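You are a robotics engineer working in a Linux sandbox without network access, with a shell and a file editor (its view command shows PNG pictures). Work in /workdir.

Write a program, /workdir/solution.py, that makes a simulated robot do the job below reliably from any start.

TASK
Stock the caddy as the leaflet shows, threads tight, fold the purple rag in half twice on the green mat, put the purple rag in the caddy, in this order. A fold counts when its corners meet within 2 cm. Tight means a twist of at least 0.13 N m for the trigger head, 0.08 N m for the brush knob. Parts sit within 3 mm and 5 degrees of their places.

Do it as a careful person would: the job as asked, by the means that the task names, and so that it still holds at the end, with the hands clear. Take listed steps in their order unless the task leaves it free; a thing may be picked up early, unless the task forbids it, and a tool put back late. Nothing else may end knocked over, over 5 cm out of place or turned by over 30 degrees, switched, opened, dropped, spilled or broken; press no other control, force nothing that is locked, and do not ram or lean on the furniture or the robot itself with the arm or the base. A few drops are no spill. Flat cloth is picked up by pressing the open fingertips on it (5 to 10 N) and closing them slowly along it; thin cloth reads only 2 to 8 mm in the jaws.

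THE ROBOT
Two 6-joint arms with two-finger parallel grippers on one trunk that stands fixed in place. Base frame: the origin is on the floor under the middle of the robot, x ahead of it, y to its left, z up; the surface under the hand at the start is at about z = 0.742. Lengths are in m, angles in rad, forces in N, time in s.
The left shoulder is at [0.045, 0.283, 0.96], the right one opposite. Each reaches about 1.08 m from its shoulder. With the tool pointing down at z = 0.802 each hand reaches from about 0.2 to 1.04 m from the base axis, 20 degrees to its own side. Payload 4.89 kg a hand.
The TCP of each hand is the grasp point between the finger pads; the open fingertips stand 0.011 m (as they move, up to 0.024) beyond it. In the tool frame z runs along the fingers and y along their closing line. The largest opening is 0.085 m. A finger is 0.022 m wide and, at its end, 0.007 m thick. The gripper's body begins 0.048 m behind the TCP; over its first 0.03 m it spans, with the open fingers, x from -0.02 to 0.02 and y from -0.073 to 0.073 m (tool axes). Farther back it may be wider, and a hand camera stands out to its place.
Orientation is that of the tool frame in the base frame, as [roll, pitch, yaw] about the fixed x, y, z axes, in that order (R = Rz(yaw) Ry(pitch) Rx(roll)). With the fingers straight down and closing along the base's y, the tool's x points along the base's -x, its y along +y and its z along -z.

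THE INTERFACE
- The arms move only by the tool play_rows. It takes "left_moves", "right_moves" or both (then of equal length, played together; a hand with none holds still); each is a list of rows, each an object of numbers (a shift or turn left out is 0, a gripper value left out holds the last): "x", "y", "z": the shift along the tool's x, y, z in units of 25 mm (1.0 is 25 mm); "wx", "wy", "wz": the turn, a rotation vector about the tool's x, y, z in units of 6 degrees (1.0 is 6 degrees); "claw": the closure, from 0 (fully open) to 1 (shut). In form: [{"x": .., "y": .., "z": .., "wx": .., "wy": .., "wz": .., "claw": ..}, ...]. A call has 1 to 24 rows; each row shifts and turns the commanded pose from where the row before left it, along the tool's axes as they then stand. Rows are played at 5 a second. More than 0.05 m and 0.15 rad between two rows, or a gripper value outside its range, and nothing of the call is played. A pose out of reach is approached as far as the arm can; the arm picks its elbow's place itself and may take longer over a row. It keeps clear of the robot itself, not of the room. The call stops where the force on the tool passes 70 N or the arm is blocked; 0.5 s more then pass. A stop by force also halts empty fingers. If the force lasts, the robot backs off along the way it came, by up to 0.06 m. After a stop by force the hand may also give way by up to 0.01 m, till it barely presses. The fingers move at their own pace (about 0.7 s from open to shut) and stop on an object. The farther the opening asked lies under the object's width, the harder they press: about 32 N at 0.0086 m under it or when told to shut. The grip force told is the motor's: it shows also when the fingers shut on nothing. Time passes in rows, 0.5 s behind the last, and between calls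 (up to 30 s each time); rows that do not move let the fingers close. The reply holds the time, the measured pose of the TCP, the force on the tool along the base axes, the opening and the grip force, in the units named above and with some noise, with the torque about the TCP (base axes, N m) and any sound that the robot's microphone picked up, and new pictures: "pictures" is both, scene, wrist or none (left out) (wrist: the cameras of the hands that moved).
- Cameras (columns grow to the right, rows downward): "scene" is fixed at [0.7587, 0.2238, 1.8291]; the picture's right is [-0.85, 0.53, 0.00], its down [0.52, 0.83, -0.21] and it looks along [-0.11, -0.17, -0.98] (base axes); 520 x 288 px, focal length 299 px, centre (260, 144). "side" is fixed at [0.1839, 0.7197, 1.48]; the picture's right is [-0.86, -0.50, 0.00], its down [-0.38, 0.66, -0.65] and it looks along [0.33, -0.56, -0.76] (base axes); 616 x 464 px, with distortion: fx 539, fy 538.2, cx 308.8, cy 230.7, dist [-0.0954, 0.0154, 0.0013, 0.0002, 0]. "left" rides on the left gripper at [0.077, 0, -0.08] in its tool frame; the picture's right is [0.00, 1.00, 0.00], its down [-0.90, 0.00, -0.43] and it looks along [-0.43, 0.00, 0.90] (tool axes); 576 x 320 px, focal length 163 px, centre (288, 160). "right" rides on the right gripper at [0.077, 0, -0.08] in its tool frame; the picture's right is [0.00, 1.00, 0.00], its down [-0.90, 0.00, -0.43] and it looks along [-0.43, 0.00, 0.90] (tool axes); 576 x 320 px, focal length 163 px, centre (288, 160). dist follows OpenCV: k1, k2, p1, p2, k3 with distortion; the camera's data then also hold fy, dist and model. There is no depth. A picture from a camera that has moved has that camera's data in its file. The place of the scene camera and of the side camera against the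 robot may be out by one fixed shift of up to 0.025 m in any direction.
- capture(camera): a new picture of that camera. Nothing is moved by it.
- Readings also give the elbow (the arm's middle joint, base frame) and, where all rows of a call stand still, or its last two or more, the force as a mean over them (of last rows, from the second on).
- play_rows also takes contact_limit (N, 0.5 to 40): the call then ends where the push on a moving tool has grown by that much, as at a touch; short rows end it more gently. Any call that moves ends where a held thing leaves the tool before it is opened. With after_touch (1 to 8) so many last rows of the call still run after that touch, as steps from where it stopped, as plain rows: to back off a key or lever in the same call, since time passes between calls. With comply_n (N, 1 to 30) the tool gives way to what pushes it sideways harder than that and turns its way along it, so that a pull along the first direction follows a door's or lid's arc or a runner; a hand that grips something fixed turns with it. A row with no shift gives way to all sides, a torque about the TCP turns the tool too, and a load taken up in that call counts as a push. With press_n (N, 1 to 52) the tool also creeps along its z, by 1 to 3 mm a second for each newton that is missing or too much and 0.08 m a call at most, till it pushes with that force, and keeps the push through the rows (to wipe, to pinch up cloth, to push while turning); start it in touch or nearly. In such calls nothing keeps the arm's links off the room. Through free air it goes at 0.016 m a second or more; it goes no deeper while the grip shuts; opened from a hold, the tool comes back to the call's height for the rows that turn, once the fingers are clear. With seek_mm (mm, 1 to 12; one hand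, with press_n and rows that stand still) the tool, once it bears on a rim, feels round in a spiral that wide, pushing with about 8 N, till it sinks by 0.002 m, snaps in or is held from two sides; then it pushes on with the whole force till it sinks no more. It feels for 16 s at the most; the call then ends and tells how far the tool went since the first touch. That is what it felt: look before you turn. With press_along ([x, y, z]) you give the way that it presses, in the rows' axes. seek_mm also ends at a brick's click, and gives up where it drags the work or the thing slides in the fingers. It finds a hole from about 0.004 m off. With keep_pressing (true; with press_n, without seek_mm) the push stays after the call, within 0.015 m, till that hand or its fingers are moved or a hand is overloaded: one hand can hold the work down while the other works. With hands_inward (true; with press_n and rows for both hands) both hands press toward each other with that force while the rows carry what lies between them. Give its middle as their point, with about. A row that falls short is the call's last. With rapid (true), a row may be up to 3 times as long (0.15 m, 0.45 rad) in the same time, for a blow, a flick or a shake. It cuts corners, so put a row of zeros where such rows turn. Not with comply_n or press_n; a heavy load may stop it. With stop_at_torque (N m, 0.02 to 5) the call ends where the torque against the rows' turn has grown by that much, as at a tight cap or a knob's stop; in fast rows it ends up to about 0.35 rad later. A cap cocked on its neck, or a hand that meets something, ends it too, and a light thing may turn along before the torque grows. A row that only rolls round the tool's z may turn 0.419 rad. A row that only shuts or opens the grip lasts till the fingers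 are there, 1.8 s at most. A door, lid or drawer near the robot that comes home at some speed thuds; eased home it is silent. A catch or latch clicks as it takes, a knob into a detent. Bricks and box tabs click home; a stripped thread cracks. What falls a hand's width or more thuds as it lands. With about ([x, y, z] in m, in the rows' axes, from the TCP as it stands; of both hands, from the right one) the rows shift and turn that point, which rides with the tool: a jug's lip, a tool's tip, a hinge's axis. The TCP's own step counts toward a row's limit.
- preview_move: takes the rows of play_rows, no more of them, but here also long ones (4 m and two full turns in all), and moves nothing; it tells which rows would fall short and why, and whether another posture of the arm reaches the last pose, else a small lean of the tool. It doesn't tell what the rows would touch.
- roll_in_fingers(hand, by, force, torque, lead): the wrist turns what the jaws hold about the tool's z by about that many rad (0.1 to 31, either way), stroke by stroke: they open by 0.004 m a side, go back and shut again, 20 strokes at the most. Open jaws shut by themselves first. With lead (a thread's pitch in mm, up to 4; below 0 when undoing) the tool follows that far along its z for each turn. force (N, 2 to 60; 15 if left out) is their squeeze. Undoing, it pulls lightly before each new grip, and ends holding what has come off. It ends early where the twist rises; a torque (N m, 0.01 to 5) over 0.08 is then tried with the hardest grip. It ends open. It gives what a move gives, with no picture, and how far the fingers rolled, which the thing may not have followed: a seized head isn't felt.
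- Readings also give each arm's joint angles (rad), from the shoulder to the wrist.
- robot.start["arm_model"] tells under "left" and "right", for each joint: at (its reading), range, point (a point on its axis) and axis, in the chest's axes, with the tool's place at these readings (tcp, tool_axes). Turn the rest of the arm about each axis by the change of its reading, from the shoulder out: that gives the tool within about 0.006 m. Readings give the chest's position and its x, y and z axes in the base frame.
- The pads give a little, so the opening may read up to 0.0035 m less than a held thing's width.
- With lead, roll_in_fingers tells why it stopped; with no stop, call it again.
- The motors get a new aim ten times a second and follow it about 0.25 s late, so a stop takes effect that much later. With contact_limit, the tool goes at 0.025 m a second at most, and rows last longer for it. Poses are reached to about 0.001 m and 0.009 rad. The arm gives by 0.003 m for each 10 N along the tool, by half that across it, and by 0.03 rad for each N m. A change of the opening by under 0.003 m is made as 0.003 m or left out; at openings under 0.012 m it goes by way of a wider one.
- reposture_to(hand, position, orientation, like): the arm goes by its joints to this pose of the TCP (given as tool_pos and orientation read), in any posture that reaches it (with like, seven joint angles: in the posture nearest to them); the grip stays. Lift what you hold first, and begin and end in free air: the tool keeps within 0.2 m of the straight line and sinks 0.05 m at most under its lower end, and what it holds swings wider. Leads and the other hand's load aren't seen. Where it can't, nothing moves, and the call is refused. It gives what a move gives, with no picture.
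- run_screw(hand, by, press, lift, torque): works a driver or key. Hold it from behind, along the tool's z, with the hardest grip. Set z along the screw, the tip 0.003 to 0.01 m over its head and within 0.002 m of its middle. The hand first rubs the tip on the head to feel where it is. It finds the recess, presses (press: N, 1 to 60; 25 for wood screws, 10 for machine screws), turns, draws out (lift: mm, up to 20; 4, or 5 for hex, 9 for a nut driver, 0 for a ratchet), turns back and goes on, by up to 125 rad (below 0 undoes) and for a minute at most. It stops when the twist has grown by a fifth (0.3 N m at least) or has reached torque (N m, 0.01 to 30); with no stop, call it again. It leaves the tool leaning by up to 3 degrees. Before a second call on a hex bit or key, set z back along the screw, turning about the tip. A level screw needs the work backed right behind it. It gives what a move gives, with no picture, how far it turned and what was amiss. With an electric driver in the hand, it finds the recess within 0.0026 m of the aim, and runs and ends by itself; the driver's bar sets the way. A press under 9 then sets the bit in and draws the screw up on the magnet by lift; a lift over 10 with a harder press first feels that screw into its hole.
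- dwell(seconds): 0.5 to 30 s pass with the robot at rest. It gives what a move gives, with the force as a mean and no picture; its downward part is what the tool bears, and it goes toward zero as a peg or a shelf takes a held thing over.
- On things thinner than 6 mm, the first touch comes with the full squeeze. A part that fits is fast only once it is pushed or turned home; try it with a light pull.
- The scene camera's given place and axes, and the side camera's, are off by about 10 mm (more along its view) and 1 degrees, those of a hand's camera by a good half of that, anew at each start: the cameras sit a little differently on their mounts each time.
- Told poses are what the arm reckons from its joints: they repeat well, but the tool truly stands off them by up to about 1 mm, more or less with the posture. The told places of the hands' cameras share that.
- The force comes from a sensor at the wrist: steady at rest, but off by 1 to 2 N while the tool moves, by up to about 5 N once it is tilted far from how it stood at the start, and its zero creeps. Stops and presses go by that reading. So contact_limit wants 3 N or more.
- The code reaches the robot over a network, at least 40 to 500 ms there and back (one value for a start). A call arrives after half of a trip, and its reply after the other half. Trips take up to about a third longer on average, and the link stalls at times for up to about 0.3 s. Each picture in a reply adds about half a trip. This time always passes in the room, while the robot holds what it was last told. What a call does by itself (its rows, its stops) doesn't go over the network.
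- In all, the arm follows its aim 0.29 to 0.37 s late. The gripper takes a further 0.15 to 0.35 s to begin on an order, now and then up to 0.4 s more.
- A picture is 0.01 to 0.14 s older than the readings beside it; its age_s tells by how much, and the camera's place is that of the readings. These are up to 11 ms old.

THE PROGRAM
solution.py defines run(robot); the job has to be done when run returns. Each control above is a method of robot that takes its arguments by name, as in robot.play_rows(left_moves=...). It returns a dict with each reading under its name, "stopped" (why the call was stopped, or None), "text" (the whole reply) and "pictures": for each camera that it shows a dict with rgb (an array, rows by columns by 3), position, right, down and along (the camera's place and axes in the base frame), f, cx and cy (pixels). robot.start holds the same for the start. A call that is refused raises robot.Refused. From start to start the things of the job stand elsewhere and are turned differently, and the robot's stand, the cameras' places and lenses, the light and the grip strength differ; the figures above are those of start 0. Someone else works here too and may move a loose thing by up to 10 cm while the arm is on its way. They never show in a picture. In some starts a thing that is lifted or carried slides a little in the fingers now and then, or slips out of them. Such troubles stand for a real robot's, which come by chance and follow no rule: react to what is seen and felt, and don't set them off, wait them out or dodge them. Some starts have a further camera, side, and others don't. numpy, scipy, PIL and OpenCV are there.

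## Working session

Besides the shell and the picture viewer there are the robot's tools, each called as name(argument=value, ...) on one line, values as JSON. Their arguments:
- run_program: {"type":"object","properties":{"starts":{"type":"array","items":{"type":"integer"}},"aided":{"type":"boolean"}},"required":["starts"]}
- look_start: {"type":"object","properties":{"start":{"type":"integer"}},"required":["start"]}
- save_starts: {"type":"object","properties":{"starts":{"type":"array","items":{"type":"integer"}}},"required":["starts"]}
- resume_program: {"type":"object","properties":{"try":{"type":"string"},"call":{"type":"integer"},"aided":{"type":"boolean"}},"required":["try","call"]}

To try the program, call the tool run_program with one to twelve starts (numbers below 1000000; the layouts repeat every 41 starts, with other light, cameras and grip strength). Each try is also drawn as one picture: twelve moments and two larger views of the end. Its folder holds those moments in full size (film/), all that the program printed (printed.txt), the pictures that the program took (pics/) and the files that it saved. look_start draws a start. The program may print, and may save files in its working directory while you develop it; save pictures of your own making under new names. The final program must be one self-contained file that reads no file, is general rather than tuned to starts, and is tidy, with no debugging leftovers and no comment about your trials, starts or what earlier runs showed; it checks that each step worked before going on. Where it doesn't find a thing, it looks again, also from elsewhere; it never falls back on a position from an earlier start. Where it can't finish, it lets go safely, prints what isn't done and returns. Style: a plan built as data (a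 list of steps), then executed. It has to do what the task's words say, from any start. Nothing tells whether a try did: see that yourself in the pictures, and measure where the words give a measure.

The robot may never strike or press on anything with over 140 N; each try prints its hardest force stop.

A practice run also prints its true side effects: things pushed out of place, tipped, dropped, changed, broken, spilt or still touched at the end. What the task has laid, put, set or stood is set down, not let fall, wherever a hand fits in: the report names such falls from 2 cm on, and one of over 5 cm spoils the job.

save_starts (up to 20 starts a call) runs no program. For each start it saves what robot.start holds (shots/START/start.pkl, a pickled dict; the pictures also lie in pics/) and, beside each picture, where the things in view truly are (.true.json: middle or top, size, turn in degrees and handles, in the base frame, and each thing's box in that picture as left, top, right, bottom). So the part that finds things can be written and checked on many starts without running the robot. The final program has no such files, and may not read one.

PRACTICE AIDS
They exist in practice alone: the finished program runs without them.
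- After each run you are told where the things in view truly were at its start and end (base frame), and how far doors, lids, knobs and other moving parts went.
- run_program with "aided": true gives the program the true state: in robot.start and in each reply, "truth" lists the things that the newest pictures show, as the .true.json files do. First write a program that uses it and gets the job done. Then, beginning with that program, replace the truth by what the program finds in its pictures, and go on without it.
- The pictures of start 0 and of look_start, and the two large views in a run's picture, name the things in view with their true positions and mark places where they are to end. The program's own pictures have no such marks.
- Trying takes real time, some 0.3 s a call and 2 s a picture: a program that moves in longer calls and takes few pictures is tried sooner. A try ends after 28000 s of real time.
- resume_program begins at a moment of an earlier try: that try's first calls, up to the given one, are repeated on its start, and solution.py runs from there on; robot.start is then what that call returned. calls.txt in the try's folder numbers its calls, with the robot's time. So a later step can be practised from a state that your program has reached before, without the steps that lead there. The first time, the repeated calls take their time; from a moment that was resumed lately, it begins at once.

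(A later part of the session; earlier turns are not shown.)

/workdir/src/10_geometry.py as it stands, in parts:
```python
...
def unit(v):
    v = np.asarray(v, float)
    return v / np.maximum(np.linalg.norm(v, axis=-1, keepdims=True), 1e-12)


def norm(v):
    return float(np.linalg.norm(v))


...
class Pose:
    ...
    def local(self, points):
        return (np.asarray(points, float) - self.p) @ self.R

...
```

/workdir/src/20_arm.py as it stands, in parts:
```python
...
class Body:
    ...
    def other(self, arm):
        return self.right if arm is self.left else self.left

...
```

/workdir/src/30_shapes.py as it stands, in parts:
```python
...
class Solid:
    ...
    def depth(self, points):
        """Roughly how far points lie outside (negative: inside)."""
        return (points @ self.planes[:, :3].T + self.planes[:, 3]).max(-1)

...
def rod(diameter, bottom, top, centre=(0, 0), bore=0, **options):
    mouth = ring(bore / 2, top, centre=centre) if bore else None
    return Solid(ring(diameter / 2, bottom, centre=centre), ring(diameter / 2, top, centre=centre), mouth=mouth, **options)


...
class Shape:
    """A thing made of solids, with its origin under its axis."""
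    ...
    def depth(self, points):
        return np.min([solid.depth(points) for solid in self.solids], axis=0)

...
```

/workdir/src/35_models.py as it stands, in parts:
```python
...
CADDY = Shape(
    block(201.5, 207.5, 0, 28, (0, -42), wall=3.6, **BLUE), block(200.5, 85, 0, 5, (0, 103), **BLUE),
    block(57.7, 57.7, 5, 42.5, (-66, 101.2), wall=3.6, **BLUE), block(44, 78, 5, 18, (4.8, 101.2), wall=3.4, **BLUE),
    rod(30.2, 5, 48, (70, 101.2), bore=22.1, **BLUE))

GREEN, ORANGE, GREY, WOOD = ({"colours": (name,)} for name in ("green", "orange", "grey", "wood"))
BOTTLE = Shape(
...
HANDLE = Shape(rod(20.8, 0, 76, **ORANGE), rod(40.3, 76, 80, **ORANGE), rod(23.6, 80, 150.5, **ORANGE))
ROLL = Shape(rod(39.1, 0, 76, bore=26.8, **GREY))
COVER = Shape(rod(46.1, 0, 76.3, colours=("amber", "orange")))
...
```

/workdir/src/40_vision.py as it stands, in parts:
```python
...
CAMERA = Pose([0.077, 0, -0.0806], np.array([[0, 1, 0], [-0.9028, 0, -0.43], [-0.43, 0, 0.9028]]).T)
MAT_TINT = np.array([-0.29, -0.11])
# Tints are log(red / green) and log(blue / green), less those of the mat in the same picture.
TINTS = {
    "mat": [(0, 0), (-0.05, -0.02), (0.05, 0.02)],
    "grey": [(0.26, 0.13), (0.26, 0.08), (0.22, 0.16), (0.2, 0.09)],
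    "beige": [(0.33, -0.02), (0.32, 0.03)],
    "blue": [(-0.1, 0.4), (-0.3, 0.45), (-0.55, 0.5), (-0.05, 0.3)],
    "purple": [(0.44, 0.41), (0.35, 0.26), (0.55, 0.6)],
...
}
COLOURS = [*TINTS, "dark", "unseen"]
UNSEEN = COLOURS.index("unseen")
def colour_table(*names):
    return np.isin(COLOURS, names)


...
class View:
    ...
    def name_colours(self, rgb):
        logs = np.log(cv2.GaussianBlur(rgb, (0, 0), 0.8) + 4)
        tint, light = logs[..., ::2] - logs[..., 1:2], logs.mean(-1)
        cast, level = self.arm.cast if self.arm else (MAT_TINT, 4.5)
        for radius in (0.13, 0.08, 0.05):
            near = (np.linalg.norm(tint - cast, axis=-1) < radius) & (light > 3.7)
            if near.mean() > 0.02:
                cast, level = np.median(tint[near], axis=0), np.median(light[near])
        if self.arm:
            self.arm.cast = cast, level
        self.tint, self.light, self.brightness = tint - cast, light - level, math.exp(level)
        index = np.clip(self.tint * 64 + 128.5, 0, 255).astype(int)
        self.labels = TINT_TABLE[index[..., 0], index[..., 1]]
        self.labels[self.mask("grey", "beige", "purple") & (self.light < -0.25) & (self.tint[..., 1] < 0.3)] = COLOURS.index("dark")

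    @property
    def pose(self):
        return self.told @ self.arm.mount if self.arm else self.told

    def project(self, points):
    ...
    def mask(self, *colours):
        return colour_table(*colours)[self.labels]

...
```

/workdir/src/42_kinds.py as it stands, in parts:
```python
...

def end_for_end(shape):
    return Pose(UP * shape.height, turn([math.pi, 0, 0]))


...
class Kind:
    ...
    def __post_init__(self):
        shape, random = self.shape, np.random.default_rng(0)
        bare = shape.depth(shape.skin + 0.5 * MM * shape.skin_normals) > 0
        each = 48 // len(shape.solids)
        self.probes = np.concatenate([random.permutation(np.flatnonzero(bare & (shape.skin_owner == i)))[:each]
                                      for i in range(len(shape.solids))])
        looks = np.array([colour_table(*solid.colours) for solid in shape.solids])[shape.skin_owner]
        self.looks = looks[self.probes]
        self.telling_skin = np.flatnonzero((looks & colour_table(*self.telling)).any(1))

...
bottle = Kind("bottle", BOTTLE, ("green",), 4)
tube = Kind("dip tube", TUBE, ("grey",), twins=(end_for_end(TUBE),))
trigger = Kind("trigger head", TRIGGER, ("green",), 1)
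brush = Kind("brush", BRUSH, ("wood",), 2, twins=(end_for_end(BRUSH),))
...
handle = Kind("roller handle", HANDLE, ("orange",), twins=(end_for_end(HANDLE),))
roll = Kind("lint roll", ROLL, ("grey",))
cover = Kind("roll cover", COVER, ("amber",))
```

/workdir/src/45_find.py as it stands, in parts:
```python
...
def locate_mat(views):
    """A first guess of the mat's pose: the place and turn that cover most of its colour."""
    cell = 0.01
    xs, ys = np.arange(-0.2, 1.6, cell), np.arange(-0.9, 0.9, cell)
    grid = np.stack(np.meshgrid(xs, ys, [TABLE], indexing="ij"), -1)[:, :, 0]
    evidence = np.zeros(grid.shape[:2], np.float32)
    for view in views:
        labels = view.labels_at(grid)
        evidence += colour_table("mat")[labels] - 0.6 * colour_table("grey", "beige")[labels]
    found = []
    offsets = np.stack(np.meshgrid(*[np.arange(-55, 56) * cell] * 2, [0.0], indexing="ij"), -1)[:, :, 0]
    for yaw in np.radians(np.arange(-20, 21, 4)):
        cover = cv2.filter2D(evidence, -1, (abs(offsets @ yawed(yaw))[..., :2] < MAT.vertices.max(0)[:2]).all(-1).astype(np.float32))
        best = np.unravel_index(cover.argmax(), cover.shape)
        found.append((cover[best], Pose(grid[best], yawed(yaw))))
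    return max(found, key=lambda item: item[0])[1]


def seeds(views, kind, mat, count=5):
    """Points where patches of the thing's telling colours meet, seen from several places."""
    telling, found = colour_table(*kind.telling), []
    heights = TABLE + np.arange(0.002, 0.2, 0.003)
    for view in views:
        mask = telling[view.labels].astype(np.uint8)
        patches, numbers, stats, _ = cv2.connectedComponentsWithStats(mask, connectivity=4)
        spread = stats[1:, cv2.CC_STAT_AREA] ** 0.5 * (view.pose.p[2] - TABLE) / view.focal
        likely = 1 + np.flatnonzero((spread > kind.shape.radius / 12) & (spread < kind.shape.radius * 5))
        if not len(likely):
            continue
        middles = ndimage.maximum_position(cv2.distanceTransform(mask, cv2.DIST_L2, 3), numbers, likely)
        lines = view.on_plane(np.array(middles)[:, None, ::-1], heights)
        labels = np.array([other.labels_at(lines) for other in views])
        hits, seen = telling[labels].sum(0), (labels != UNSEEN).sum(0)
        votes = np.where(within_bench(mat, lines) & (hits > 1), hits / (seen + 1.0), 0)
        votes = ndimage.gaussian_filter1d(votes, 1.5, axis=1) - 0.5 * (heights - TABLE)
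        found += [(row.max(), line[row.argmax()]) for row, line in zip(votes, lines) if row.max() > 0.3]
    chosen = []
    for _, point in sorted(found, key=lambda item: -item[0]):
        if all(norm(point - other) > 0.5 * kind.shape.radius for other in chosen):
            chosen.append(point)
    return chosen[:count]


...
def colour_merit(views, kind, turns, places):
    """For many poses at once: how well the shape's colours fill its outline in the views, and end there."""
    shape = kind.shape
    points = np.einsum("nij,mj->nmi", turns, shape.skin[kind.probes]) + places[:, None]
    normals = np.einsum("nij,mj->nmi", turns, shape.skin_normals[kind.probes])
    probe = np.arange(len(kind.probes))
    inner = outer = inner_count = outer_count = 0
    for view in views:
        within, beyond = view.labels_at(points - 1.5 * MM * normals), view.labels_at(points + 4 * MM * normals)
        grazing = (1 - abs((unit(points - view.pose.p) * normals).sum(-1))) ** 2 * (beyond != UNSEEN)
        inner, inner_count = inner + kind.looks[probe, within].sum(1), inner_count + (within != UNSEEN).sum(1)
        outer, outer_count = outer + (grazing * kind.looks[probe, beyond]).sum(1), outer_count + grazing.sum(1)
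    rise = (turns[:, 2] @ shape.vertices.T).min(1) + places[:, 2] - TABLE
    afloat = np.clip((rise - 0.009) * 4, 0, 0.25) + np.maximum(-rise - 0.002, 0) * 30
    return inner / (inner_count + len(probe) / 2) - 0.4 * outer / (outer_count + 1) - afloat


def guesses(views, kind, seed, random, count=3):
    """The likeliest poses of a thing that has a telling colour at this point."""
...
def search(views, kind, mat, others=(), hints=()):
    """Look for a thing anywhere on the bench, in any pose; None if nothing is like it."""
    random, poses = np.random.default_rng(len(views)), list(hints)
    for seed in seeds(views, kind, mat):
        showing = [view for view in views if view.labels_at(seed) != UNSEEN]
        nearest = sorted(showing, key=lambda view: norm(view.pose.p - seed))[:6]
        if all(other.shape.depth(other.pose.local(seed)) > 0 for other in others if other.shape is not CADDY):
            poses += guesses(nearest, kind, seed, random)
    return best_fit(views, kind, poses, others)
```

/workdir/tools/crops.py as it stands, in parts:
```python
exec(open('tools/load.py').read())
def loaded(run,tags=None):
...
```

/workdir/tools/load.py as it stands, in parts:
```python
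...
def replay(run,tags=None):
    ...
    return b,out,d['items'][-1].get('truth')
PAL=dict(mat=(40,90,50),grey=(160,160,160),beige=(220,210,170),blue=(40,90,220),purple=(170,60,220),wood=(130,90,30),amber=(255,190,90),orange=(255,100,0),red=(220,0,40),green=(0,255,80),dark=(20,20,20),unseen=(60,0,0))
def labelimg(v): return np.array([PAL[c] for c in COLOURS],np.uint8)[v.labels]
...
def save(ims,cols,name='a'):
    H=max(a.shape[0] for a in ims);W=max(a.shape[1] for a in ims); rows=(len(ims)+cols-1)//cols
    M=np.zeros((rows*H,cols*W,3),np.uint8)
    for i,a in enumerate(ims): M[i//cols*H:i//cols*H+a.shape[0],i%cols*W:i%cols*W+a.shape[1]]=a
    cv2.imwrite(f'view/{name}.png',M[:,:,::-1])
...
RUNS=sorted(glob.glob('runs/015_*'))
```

View /workdir/view/a.png

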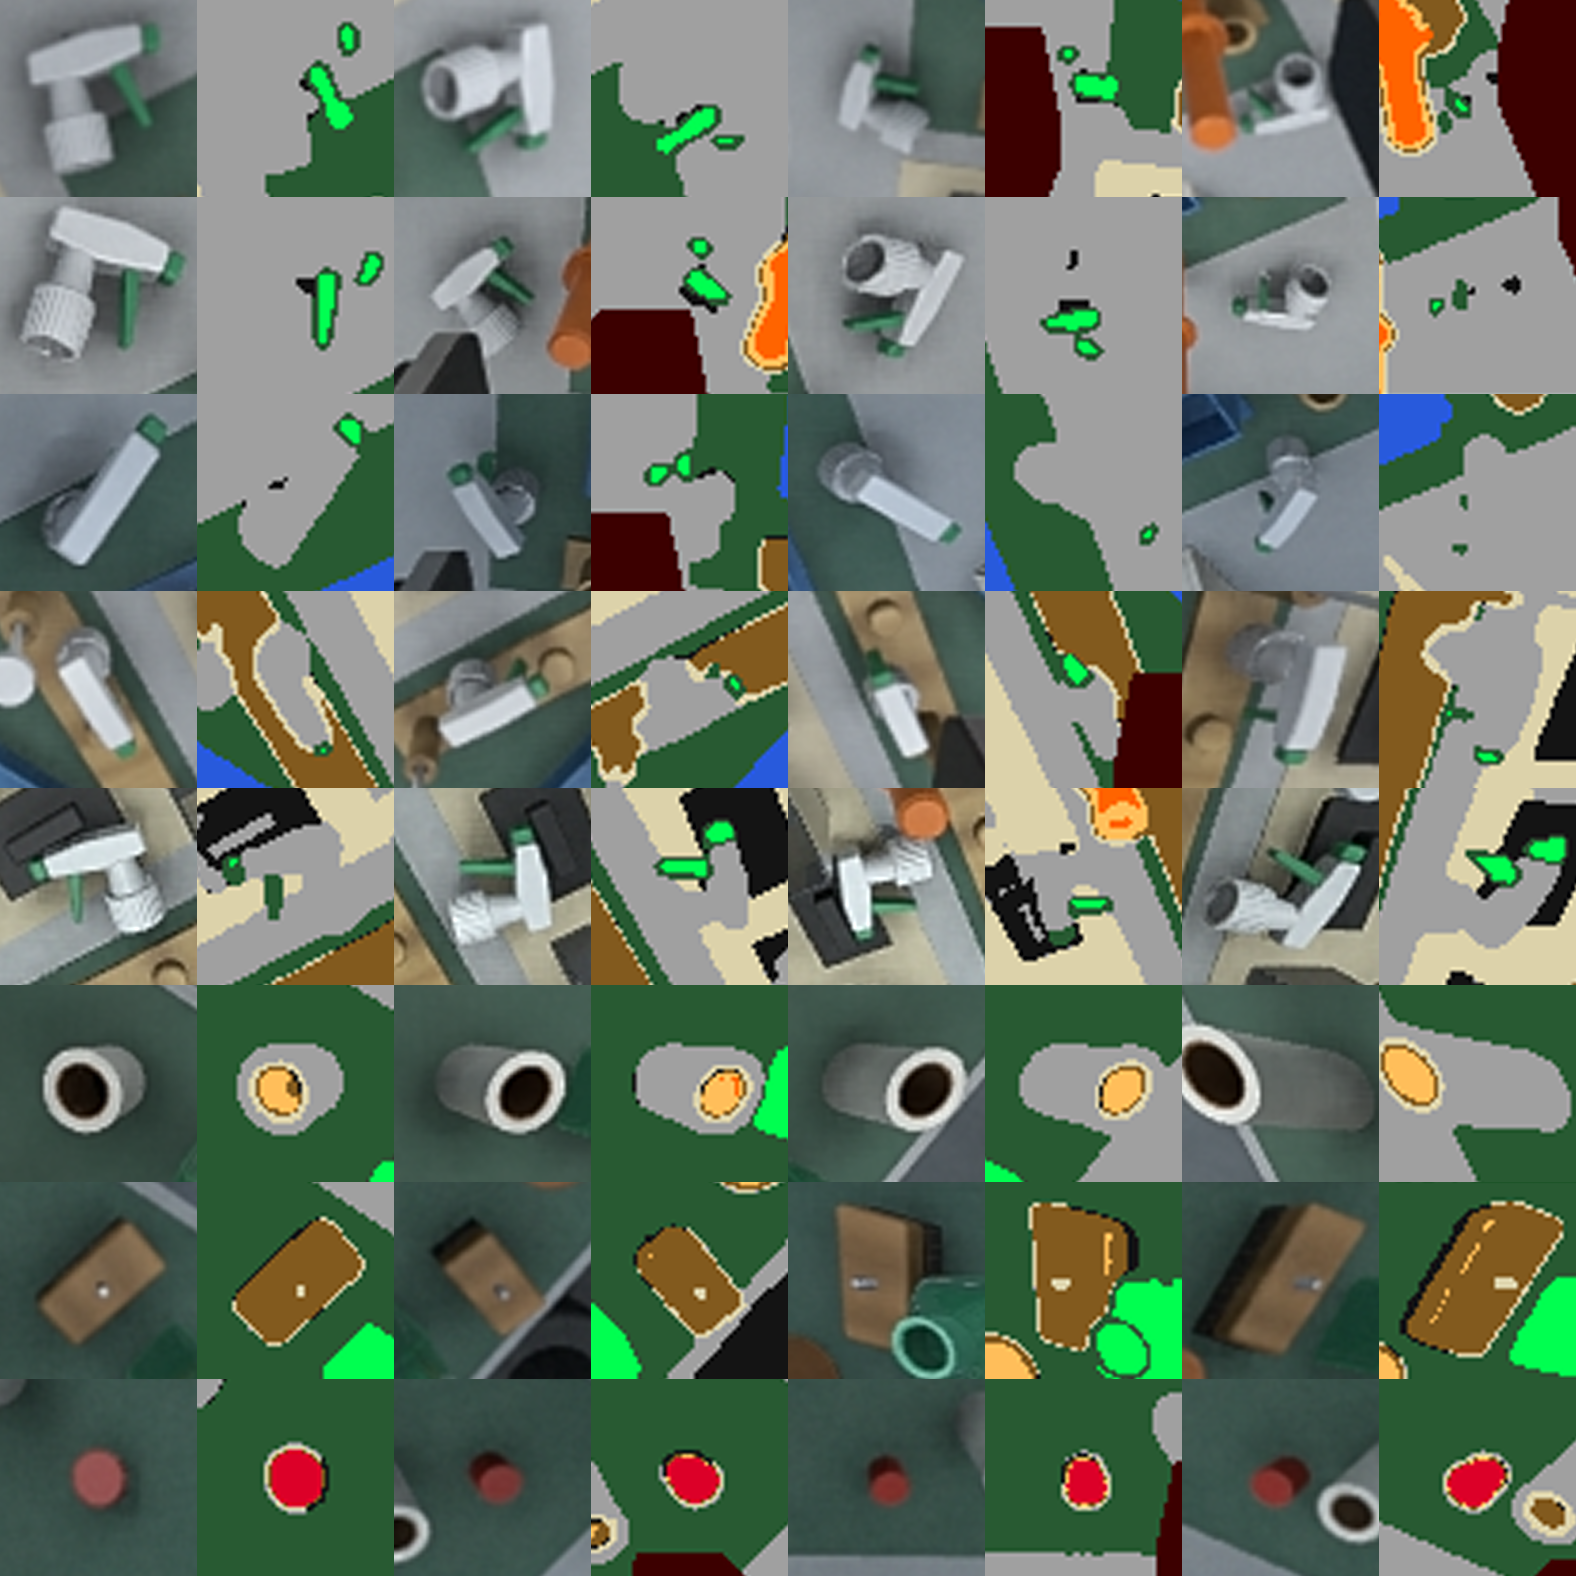

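```bash
cd /workdir && python3 - <<'E'
s=open('src/40_vision.py').read()
s=s.replace('''COLOURS = [*TINTS, "dark", "unseen"]''','''COLOURS = [*TINTS, "white", "dark", "unseen"]''')
s=s.replace('''= COLOURS.index("dark")

''','''= COLOURS.index("dark")
        grey = (self.mask("grey") & (self.light > 0.3)).astype(np.float32)
        around = (cv2.blur(grey * self.light, (61, 61)) + 0.1 * TABLE_LIGHT) / (cv2.blur(grey, (61, 61)) + 0.1)
        self.labels[(grey > 0) & (self.light > around + 0.13)] = COLOURS.index("white")

''')
s=s.replace('''MAT_TINT = np.array([-0.29, -0.11])
''','''MAT_TINT = np.array([-0.29, -0.11])
TABLE_LIGHT = 0.62
''')
open('src/40_vision.py','w').write(s)
s=open('src/35_models.py').read()
s=s.replace('''GREEN, ORANGE, GREY, WOOD = ({"colours": (name,)} for name in ("green", "orange", "grey", "wood"))''','''GREEN, ORANGE, WOOD = ({"colours": (name,)} for name in ("green", "orange", "wood"))
GREY = {"colours": ("white", "grey")}''')
s=s.replace('''ROLL = Shape(rod(39.1, 0, 76, bore=26.8, **GREY))''','''ROLL = Shape(rod(39.1, 0, 76, bore=26.8, **GREY))''')
open('src/35_models.py','w').write(s)
s=open('src/42_kinds.py').read()
s=s.replace('''        self.looks = looks[self.probes]
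''','''        self.looks = np.clip(looks[self.probes] @ LIKENESS, 0, 1)
''').replace('''def end_for_end''','''def likeness_table():
    """How far a pixel of one colour (column) speaks for a surface of another (row)."""
    table = np.eye(len(COLOURS))
    for surface, pixel, worth in (("grey", "grey", 0.5), ("green", "mat", 0.3), ("amber", "wood", 0.4), ("wood", "amber", 0.5),
                                  ("orange", "amber", 0.4), ("grey", "amber", 0.4), ("grey", "beige", 0.2)):
        table[COLOURS.index(surface), COLOURS.index(pixel)] = worth
    return table


LIKENESS = likeness_table()


def end_for_end''')
s=s.replace('TUBE, ("grey",)','TUBE, ("white",)').replace('ROLL, ("grey",)','ROLL, ("white",)').replace('TRIGGER, ("green",)','TRIGGER, ("green", "white")')
open('src/42_kinds.py','w').write(s)
s=open('src/45_find.py').read()
s=s.replace("def seeds(views, kind, mat, count=5):","def seeds(views, kind, mat, others, count=8):")
s=s.replace('''        if all(norm(point - other) > 0.5 * kind.shape.radius for other in chosen):
            chosen.append(point)
    return chosen[:count]''','''        taken = any(other.shape.depth(other.pose.local(point)) < 0.003 for other in others if other.shape is not CADDY)
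        if not taken and all(norm(point - other) > 0.6 * kind.shape.radius for other in chosen):
            chosen.append(point)
    return chosen[:count]''')
s=s.replace("seeds(views, kind, mat):","seeds(views, kind, mat, others):")
s=s.replace('''        if all(other.shape.depth(other.pose.local(seed)) > 0 for other in others if other.shape is not CADDY):
            poses += guesses(nearest, kind, seed, random)
''','''        poses += guesses(nearest, kind, seed, random)
''').replace('''colour_table("grey", "beige")[labels]''','''colour_table("grey", "white", "beige")[labels]''')
open('src/45_find.py','w').write(s)
s=open('tools/load.py').read().replace("dark=(20,20,20),","dark=(20,20,20),white=(255,255,255),"); open('tools/load.py','w').write(s)
E
python3 - <<'E'
exec(open('tools/load.py').read())
ims=[]
for r in RUNS:
    b,V,T=replay(r,['survey'])
    print(r[-2:],[round(float(np.median(v.light[v.mask('grey')&(v.light>0.3)])),2) for v in V])
    if r[-2:] in('52','57','77'): ims+=[labelimg(V[k]) for k in (0,4,5)]
save(ims,3)
E
```

```text
43 [0.55, 0.49, 0.66, 0.51, 0.56, 0.45, 0.47, 0.62, 0.58, 0.49]
44 [0.55, 0.52, 0.69, 0.53, 0.58, 0.48, 0.5, 0.66, 0.57, 0.57]
49 [0.55, 0.52, 0.64, 0.46, 0.58, 0.46, 0.48, 0.66, 0.59, 0.53]
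52 [0.52, 0.47, 0.47, 0.49, 0.58, 0.46, 0.44, 0.61, 0.59, 0.4]
57 [0.53, 0.48, 0.47, 0.53, 0.55, 0.51, 0.5, 0.61, 0.56, 0.42]
59 [0.52, 0.47, 0.7, 0.52, 0.59, 0.48, 0.51, 0.62, 0.57, 0.51]
61 [0.55, 0.5, 0.71, 0.54, 0.58, 0.46, 0.49, 0.62, 0.58, 0.48]
63 [0.49, 0.42, 0.63, 0.5, 0.56, 0.41, 0.38, 0.63, 0.55, 0.46]
66 [0.5, 0.45, 0.58, 0.51, 0.56, 0.45, 0.4, 0.57, 0.55, 0.42]
67 [0.52, 0.46, 0.5, 0.51, 0.58, 0.49, 0.5, 0.62, 0.6, 0.45]
71 [0.53, 0.42, 0.51, 0.49, 0.61, 0.56, 0.56, 0.64, 0.59, 0.45]
77 [0.54, 0.47, 0.47, 0.48, 0.6, 0.5, 0.4, 0.62, 0.57, 0.43]
```

View /workdir/view/a.png

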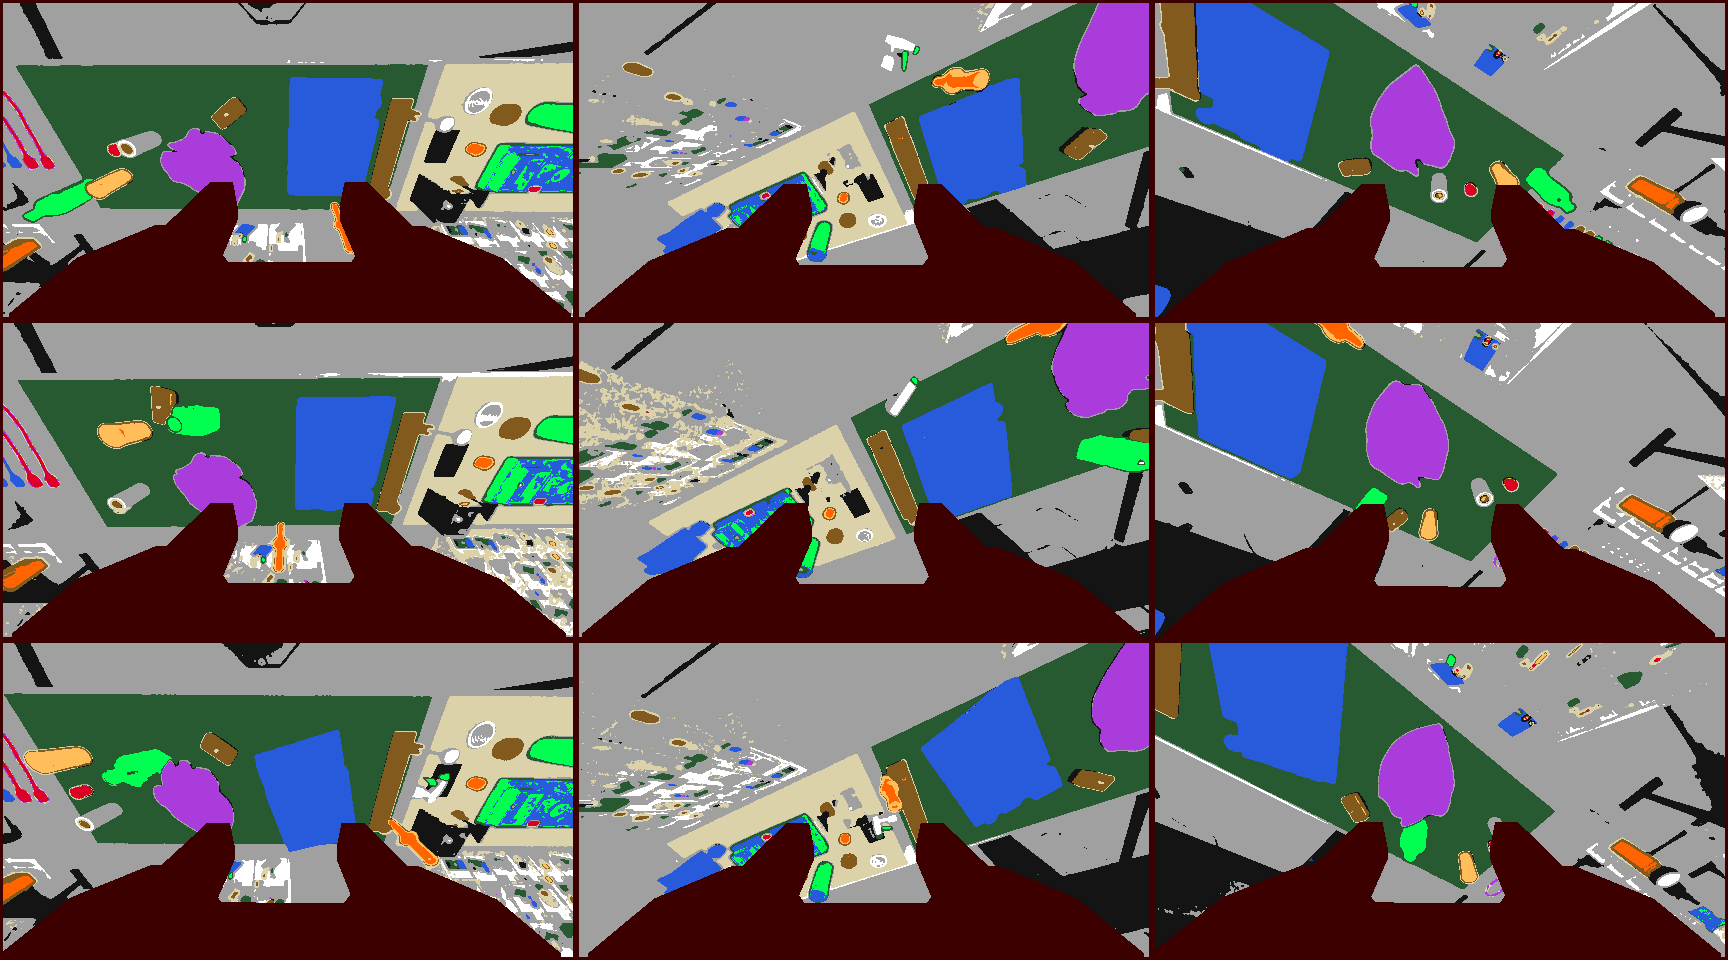

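```bash
cd /workdir && python3 - <<'E'
s=open('src/35_models.py').read()
s=s.replace('''ROLL = Shape(rod(39.1, 0, 76, bore=26.8, **GREY))''','''ROLL = Shape(rod(39.1, 0.3, 75.9, **GREY), rod(26.8, -0.3, 76.5, colours=("amber", "wood")))''')
open('src/35_models.py','w').write(s)
s=open('src/42_kinds.py').read()
s=s.replace('ROLL, ("white",)','ROLL, ("amber", "wood")')
open('src/42_kinds.py','w').write(s)
s=open('src/45_find.py').read()
old=s[s.index("        grazing = (1"):s.index("        outer, outer_count = outer")]
new='''        facing = (unit(view.pose.p - points) * normals).sum(-1)
        shown, grazing = (facing > -0.1) & (within != UNSEEN), (1 - abs(facing)) ** 2 * (beyond != UNSEEN)
        inner, inner_count = inner + (shown * kind.looks[probe, within]).sum(1), inner_count + shown.sum(1)
'''
s=s.replace(old,new).replace("len(probe) / 2)","len(probe) / 4)")
open('src/45_find.py','w').write(s)
s=open('src/40_vision.py').read().replace("TABLE_LIGHT = 0.62","TABLE_LIGHT = 0.55"); open('src/40_vision.py','w').write(s)
E
export OMP_NUM_THREADS=1 OPENBLAS_NUM_THREADS=1; time python3 tools/t10.py
```

```text
43 25s cadd(-0.1,-0.3,0.0|0/0|0.65) rack0.53 bott(0.5,0.7,-0.1|0/0|0.64) hand(0.6,-1.1,-1.2|0/0|0.66) cove(0.5,-0.3,-0.2|179/0|0.73) brus(0.2,0.1,-0.1|0/0|0.60) knob(0.2,-0.2,0.2|178/0|0.80) roll(0.5,0.1,-0.0|0/0|0.63) head!!(20.0,-12.4,-0.7|93/102|0.36) tube(0.5,-1.2,-0.4|0/0|0.58)
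44 22s cadd!!(20.7,134.3,0.0|0/0|0.44) rack0.67 bott(0.1,1.0,-0.5|0/0|0.65) hand(-0.8,0.8,-0.8|0/0|0.66) cove!!(10.9,-2.9,0.8|163/0|0.47) brus(0.2,0.6,0.2|0/0|0.65) knob(0.9,1.3,-0.3|180/0|0.71) roll(0.3,0.9,-1.1|5/5|0.51) head(-1.0,1.0,-0.3|2/0|0.61) tube(-0.5,-1.3,0.1|0/0|0.60)
49 22s cadd!!(42.1,-56.0,0.0|0/0|0.44) rack0.66 bott(-0.5,-1.2,0.0|0/0|0.58) hand(0.2,-0.8,-1.0|0/0|0.65) cove(-0.5,-1.3,0.2|179/0|0.62) brus(-0.7,-0.7,0.6|0/0|0.59) knob(-0.5,-0.5,0.9|2/0|0.78) roll(-0.9,-1.1,1.0|180/0|0.59) head(0.6,-3.3,4.5|15/88|0.43) tube(0.8,-1.1,0.0|1/0|0.55)
52 25s cadd!!(-34.9,37.1,0.0|0/0|0.42) rack0.69 bott(2.3,0.5,-0.5|0/0|0.59) hand(0.2,-0.1,-0.5|0/0|0.62) cove(1.6,0.3,0.4|179/0|0.63) brus(1.1,-0.3,0.4|0/0|0.62) knob(1.7,-0.2,0.6|2/0|0.72) roll(0.8,0.5,0.9|0/0|0.61) head!!(7.5,-8.0,0.9|91/100|0.36) tube(1.7,-0.3,-0.2|1/0|0.55)
57 30s cadd!!(124.7,-96.2,0.0|0/0|0.42) rack0.67 bott(0.4,-0.8,0.8|1/0|0.60) hand(-0.6,-0.3,-0.6|0/0|0.62) cove(1.0,0.5,-0.4|180/0|0.61) brus(1.3,0.3,1.1|0/0|0.59) knob(0.9,0.1,0.0|2/0|0.67) roll(1.1,0.4,0.5|180/0|0.61) head(-0.8,-1.1,0.4|3/0|0.55) tube(0.0,-1.5,-0.1|0/0|0.58)
59 22s cadd(-0.1,-0.4,0.0|0/0|0.63) rack0.52 bott(-0.3,-0.1,0.4|0/0|0.64) hand(-0.9,-1.2,0.3|51/51|0.63) cove(-0.9,0.2,-0.1|0/0|0.60) brus(-1.3,0.4,0.1|0/0|0.60) knob(-0.9,0.2,0.7|179/0|0.83) roll(-1.4,0.2,0.6|0/0|0.63) head(0.8,-0.9,-0.6|3/0|0.48) tube(0.1,-1.0,-0.6|1/0|0.59)
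61 28s cadd(-0.8,-0.8,0.0|0/0|0.62) rack0.68 bott(-1.7,2.4,1.5|1/0|0.59) hand(-0.2,-2.0,-1.5|31/31|0.67) cove(0.5,0.6,-0.6|179/0|0.59) brus(-0.2,0.2,-0.2|0/0|0.59) knob(0.4,-0.4,1.4|179/0|0.78) roll(0.1,0.7,0.2|0/0|0.62) head(-0.0,-2.3,0.8|98/98|0.51) tube(-0.1,-1.5,-0.4|1/0|0.58)
63 22s cadd(0.5,0.3,0.0|0/0|0.60) rack0.62 bott(0.9,1.0,-0.3|0/0|0.62) hand(-1.3,-1.6,1.8|97/96|0.63) cove(1.5,-0.4,0.2|179/0|0.67) brus(1.0,0.7,0.3|0/0|0.61) knob(1.0,-0.8,1.4|1/0|0.76) roll(0.8,0.6,0.5|0/0|0.59) head(-1.4,-2.7,4.7|96/98|0.38) tube(0.9,-1.6,0.4|0/0|0.55)
66 23s cadd(-0.6,1.1,0.0|0/0|0.59) rack0.53 bott(0.5,1.0,-0.8|0/0|0.55) hand(-1.4,1.1,1.5|49/50|0.58) cove(1.6,1.2,-0.2|179/0|0.60) brus(0.8,1.2,-0.2|0/0|0.60) knob(1.2,2.3,-0.6|0/0|0.75) roll(1.0,1.6,0.4|0/0|0.60) head(-1.8,-1.3,3.1|88/88|0.53) tube(-0.2,-1.8,0.3|1/0|0.58)
67 35s cadd(-0.3,-1.0,0.0|0/0|0.60) rack0.62 bott(1.5,-1.1,0.2|0/0|0.57) hand(-0.6,-2.0,-1.0|0/0|0.61) cove(1.6,-1.1,0.4|179/0|0.64) brus(0.8,-1.6,0.7|0/0|0.59) knob(1.4,-1.0,1.3|178/0|0.77) roll(0.7,-0.6,0.7|0/0|0.62) head(0.4,-2.0,0.5|3/0|0.57) tube(-0.6,-2.0,-0.6|1/0|0.53)
71 33s cadd(0.6,1.1,0.0|0/0|0.63) rack0.64 bott(0.1,2.1,-0.4|2/0|0.64) hand(1.7,0.7,-0.4|0/0|0.71) cove(-0.7,1.5,-0.7|180/0|0.64) brus(-0.8,1.5,-0.3|0/0|0.65) knob(0.1,0.8,-0.3|0/0|0.74) roll(0.1,1.3,0.2|0/0|0.67) head(1.3,0.9,0.0|26/28|0.59) tube(1.6,0.5,0.3|0/0|0.59)
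77 34s cadd(0.1,0.1,0.0|0/0|0.65) rack0.67 bott(-1.3,-1.7,0.2|0/0|0.59) hand(0.9,0.9,-0.8|0/0|0.67) cove(-1.6,-1.6,0.7|180/0|0.58) brus(-1.1,0.1,-0.5|0/0|0.62) knob(-1.8,-1.6,-0.2|0/0|0.69) roll(-1.0,-1.5,0.7|0/0|0.55) head(0.1,1.5,-0.5|83/84|0.63) tube(0.7,0.7,-0.2|0/0|0.63)
real	2m50.759s
user	5m19.321s
sys	0m0.687s
```

```bash
cd /workdir; ls; wc -l src/* dev/* tools/*
```

```text
dev
pics
runs
shots
solution.py
src
start0
tools
view
   27 src/00_head.py
   93 src/10_geometry.py
  164 src/20_arm.py
  105 src/30_shapes.py
   31 src/35_models.py
  257 src/40_vision.py
   71 src/42_kinds.py
  137 src/45_find.py
   31 dev/aid.py
    1 dev/armmodel.py
   32 dev/base0.py
   19 dev/e1.py
   43 dev/e10.py
   24 dev/e2.py
   35 dev/e3.py
   34 dev/e4.py
   24 dev/e5.py
   35 dev/e6.py
   19 dev/e7.py
   33 dev/e8.py
   24 dev/e9.py
   39 tools/ba.py
   12 tools/crops.py
   24 tools/dims.py
   11 tools/geo.py
   35 tools/load.py
   20 tools/mont.py
   13 tools/summ.py
   11 tools/t1.py
   30 tools/t10.py
    9 tools/t2.py
   18 tools/t3.py
   31 tools/t4.py
   15 tools/t5.py
   22 tools/t6.py
   16 tools/table.py
 1545 total
```

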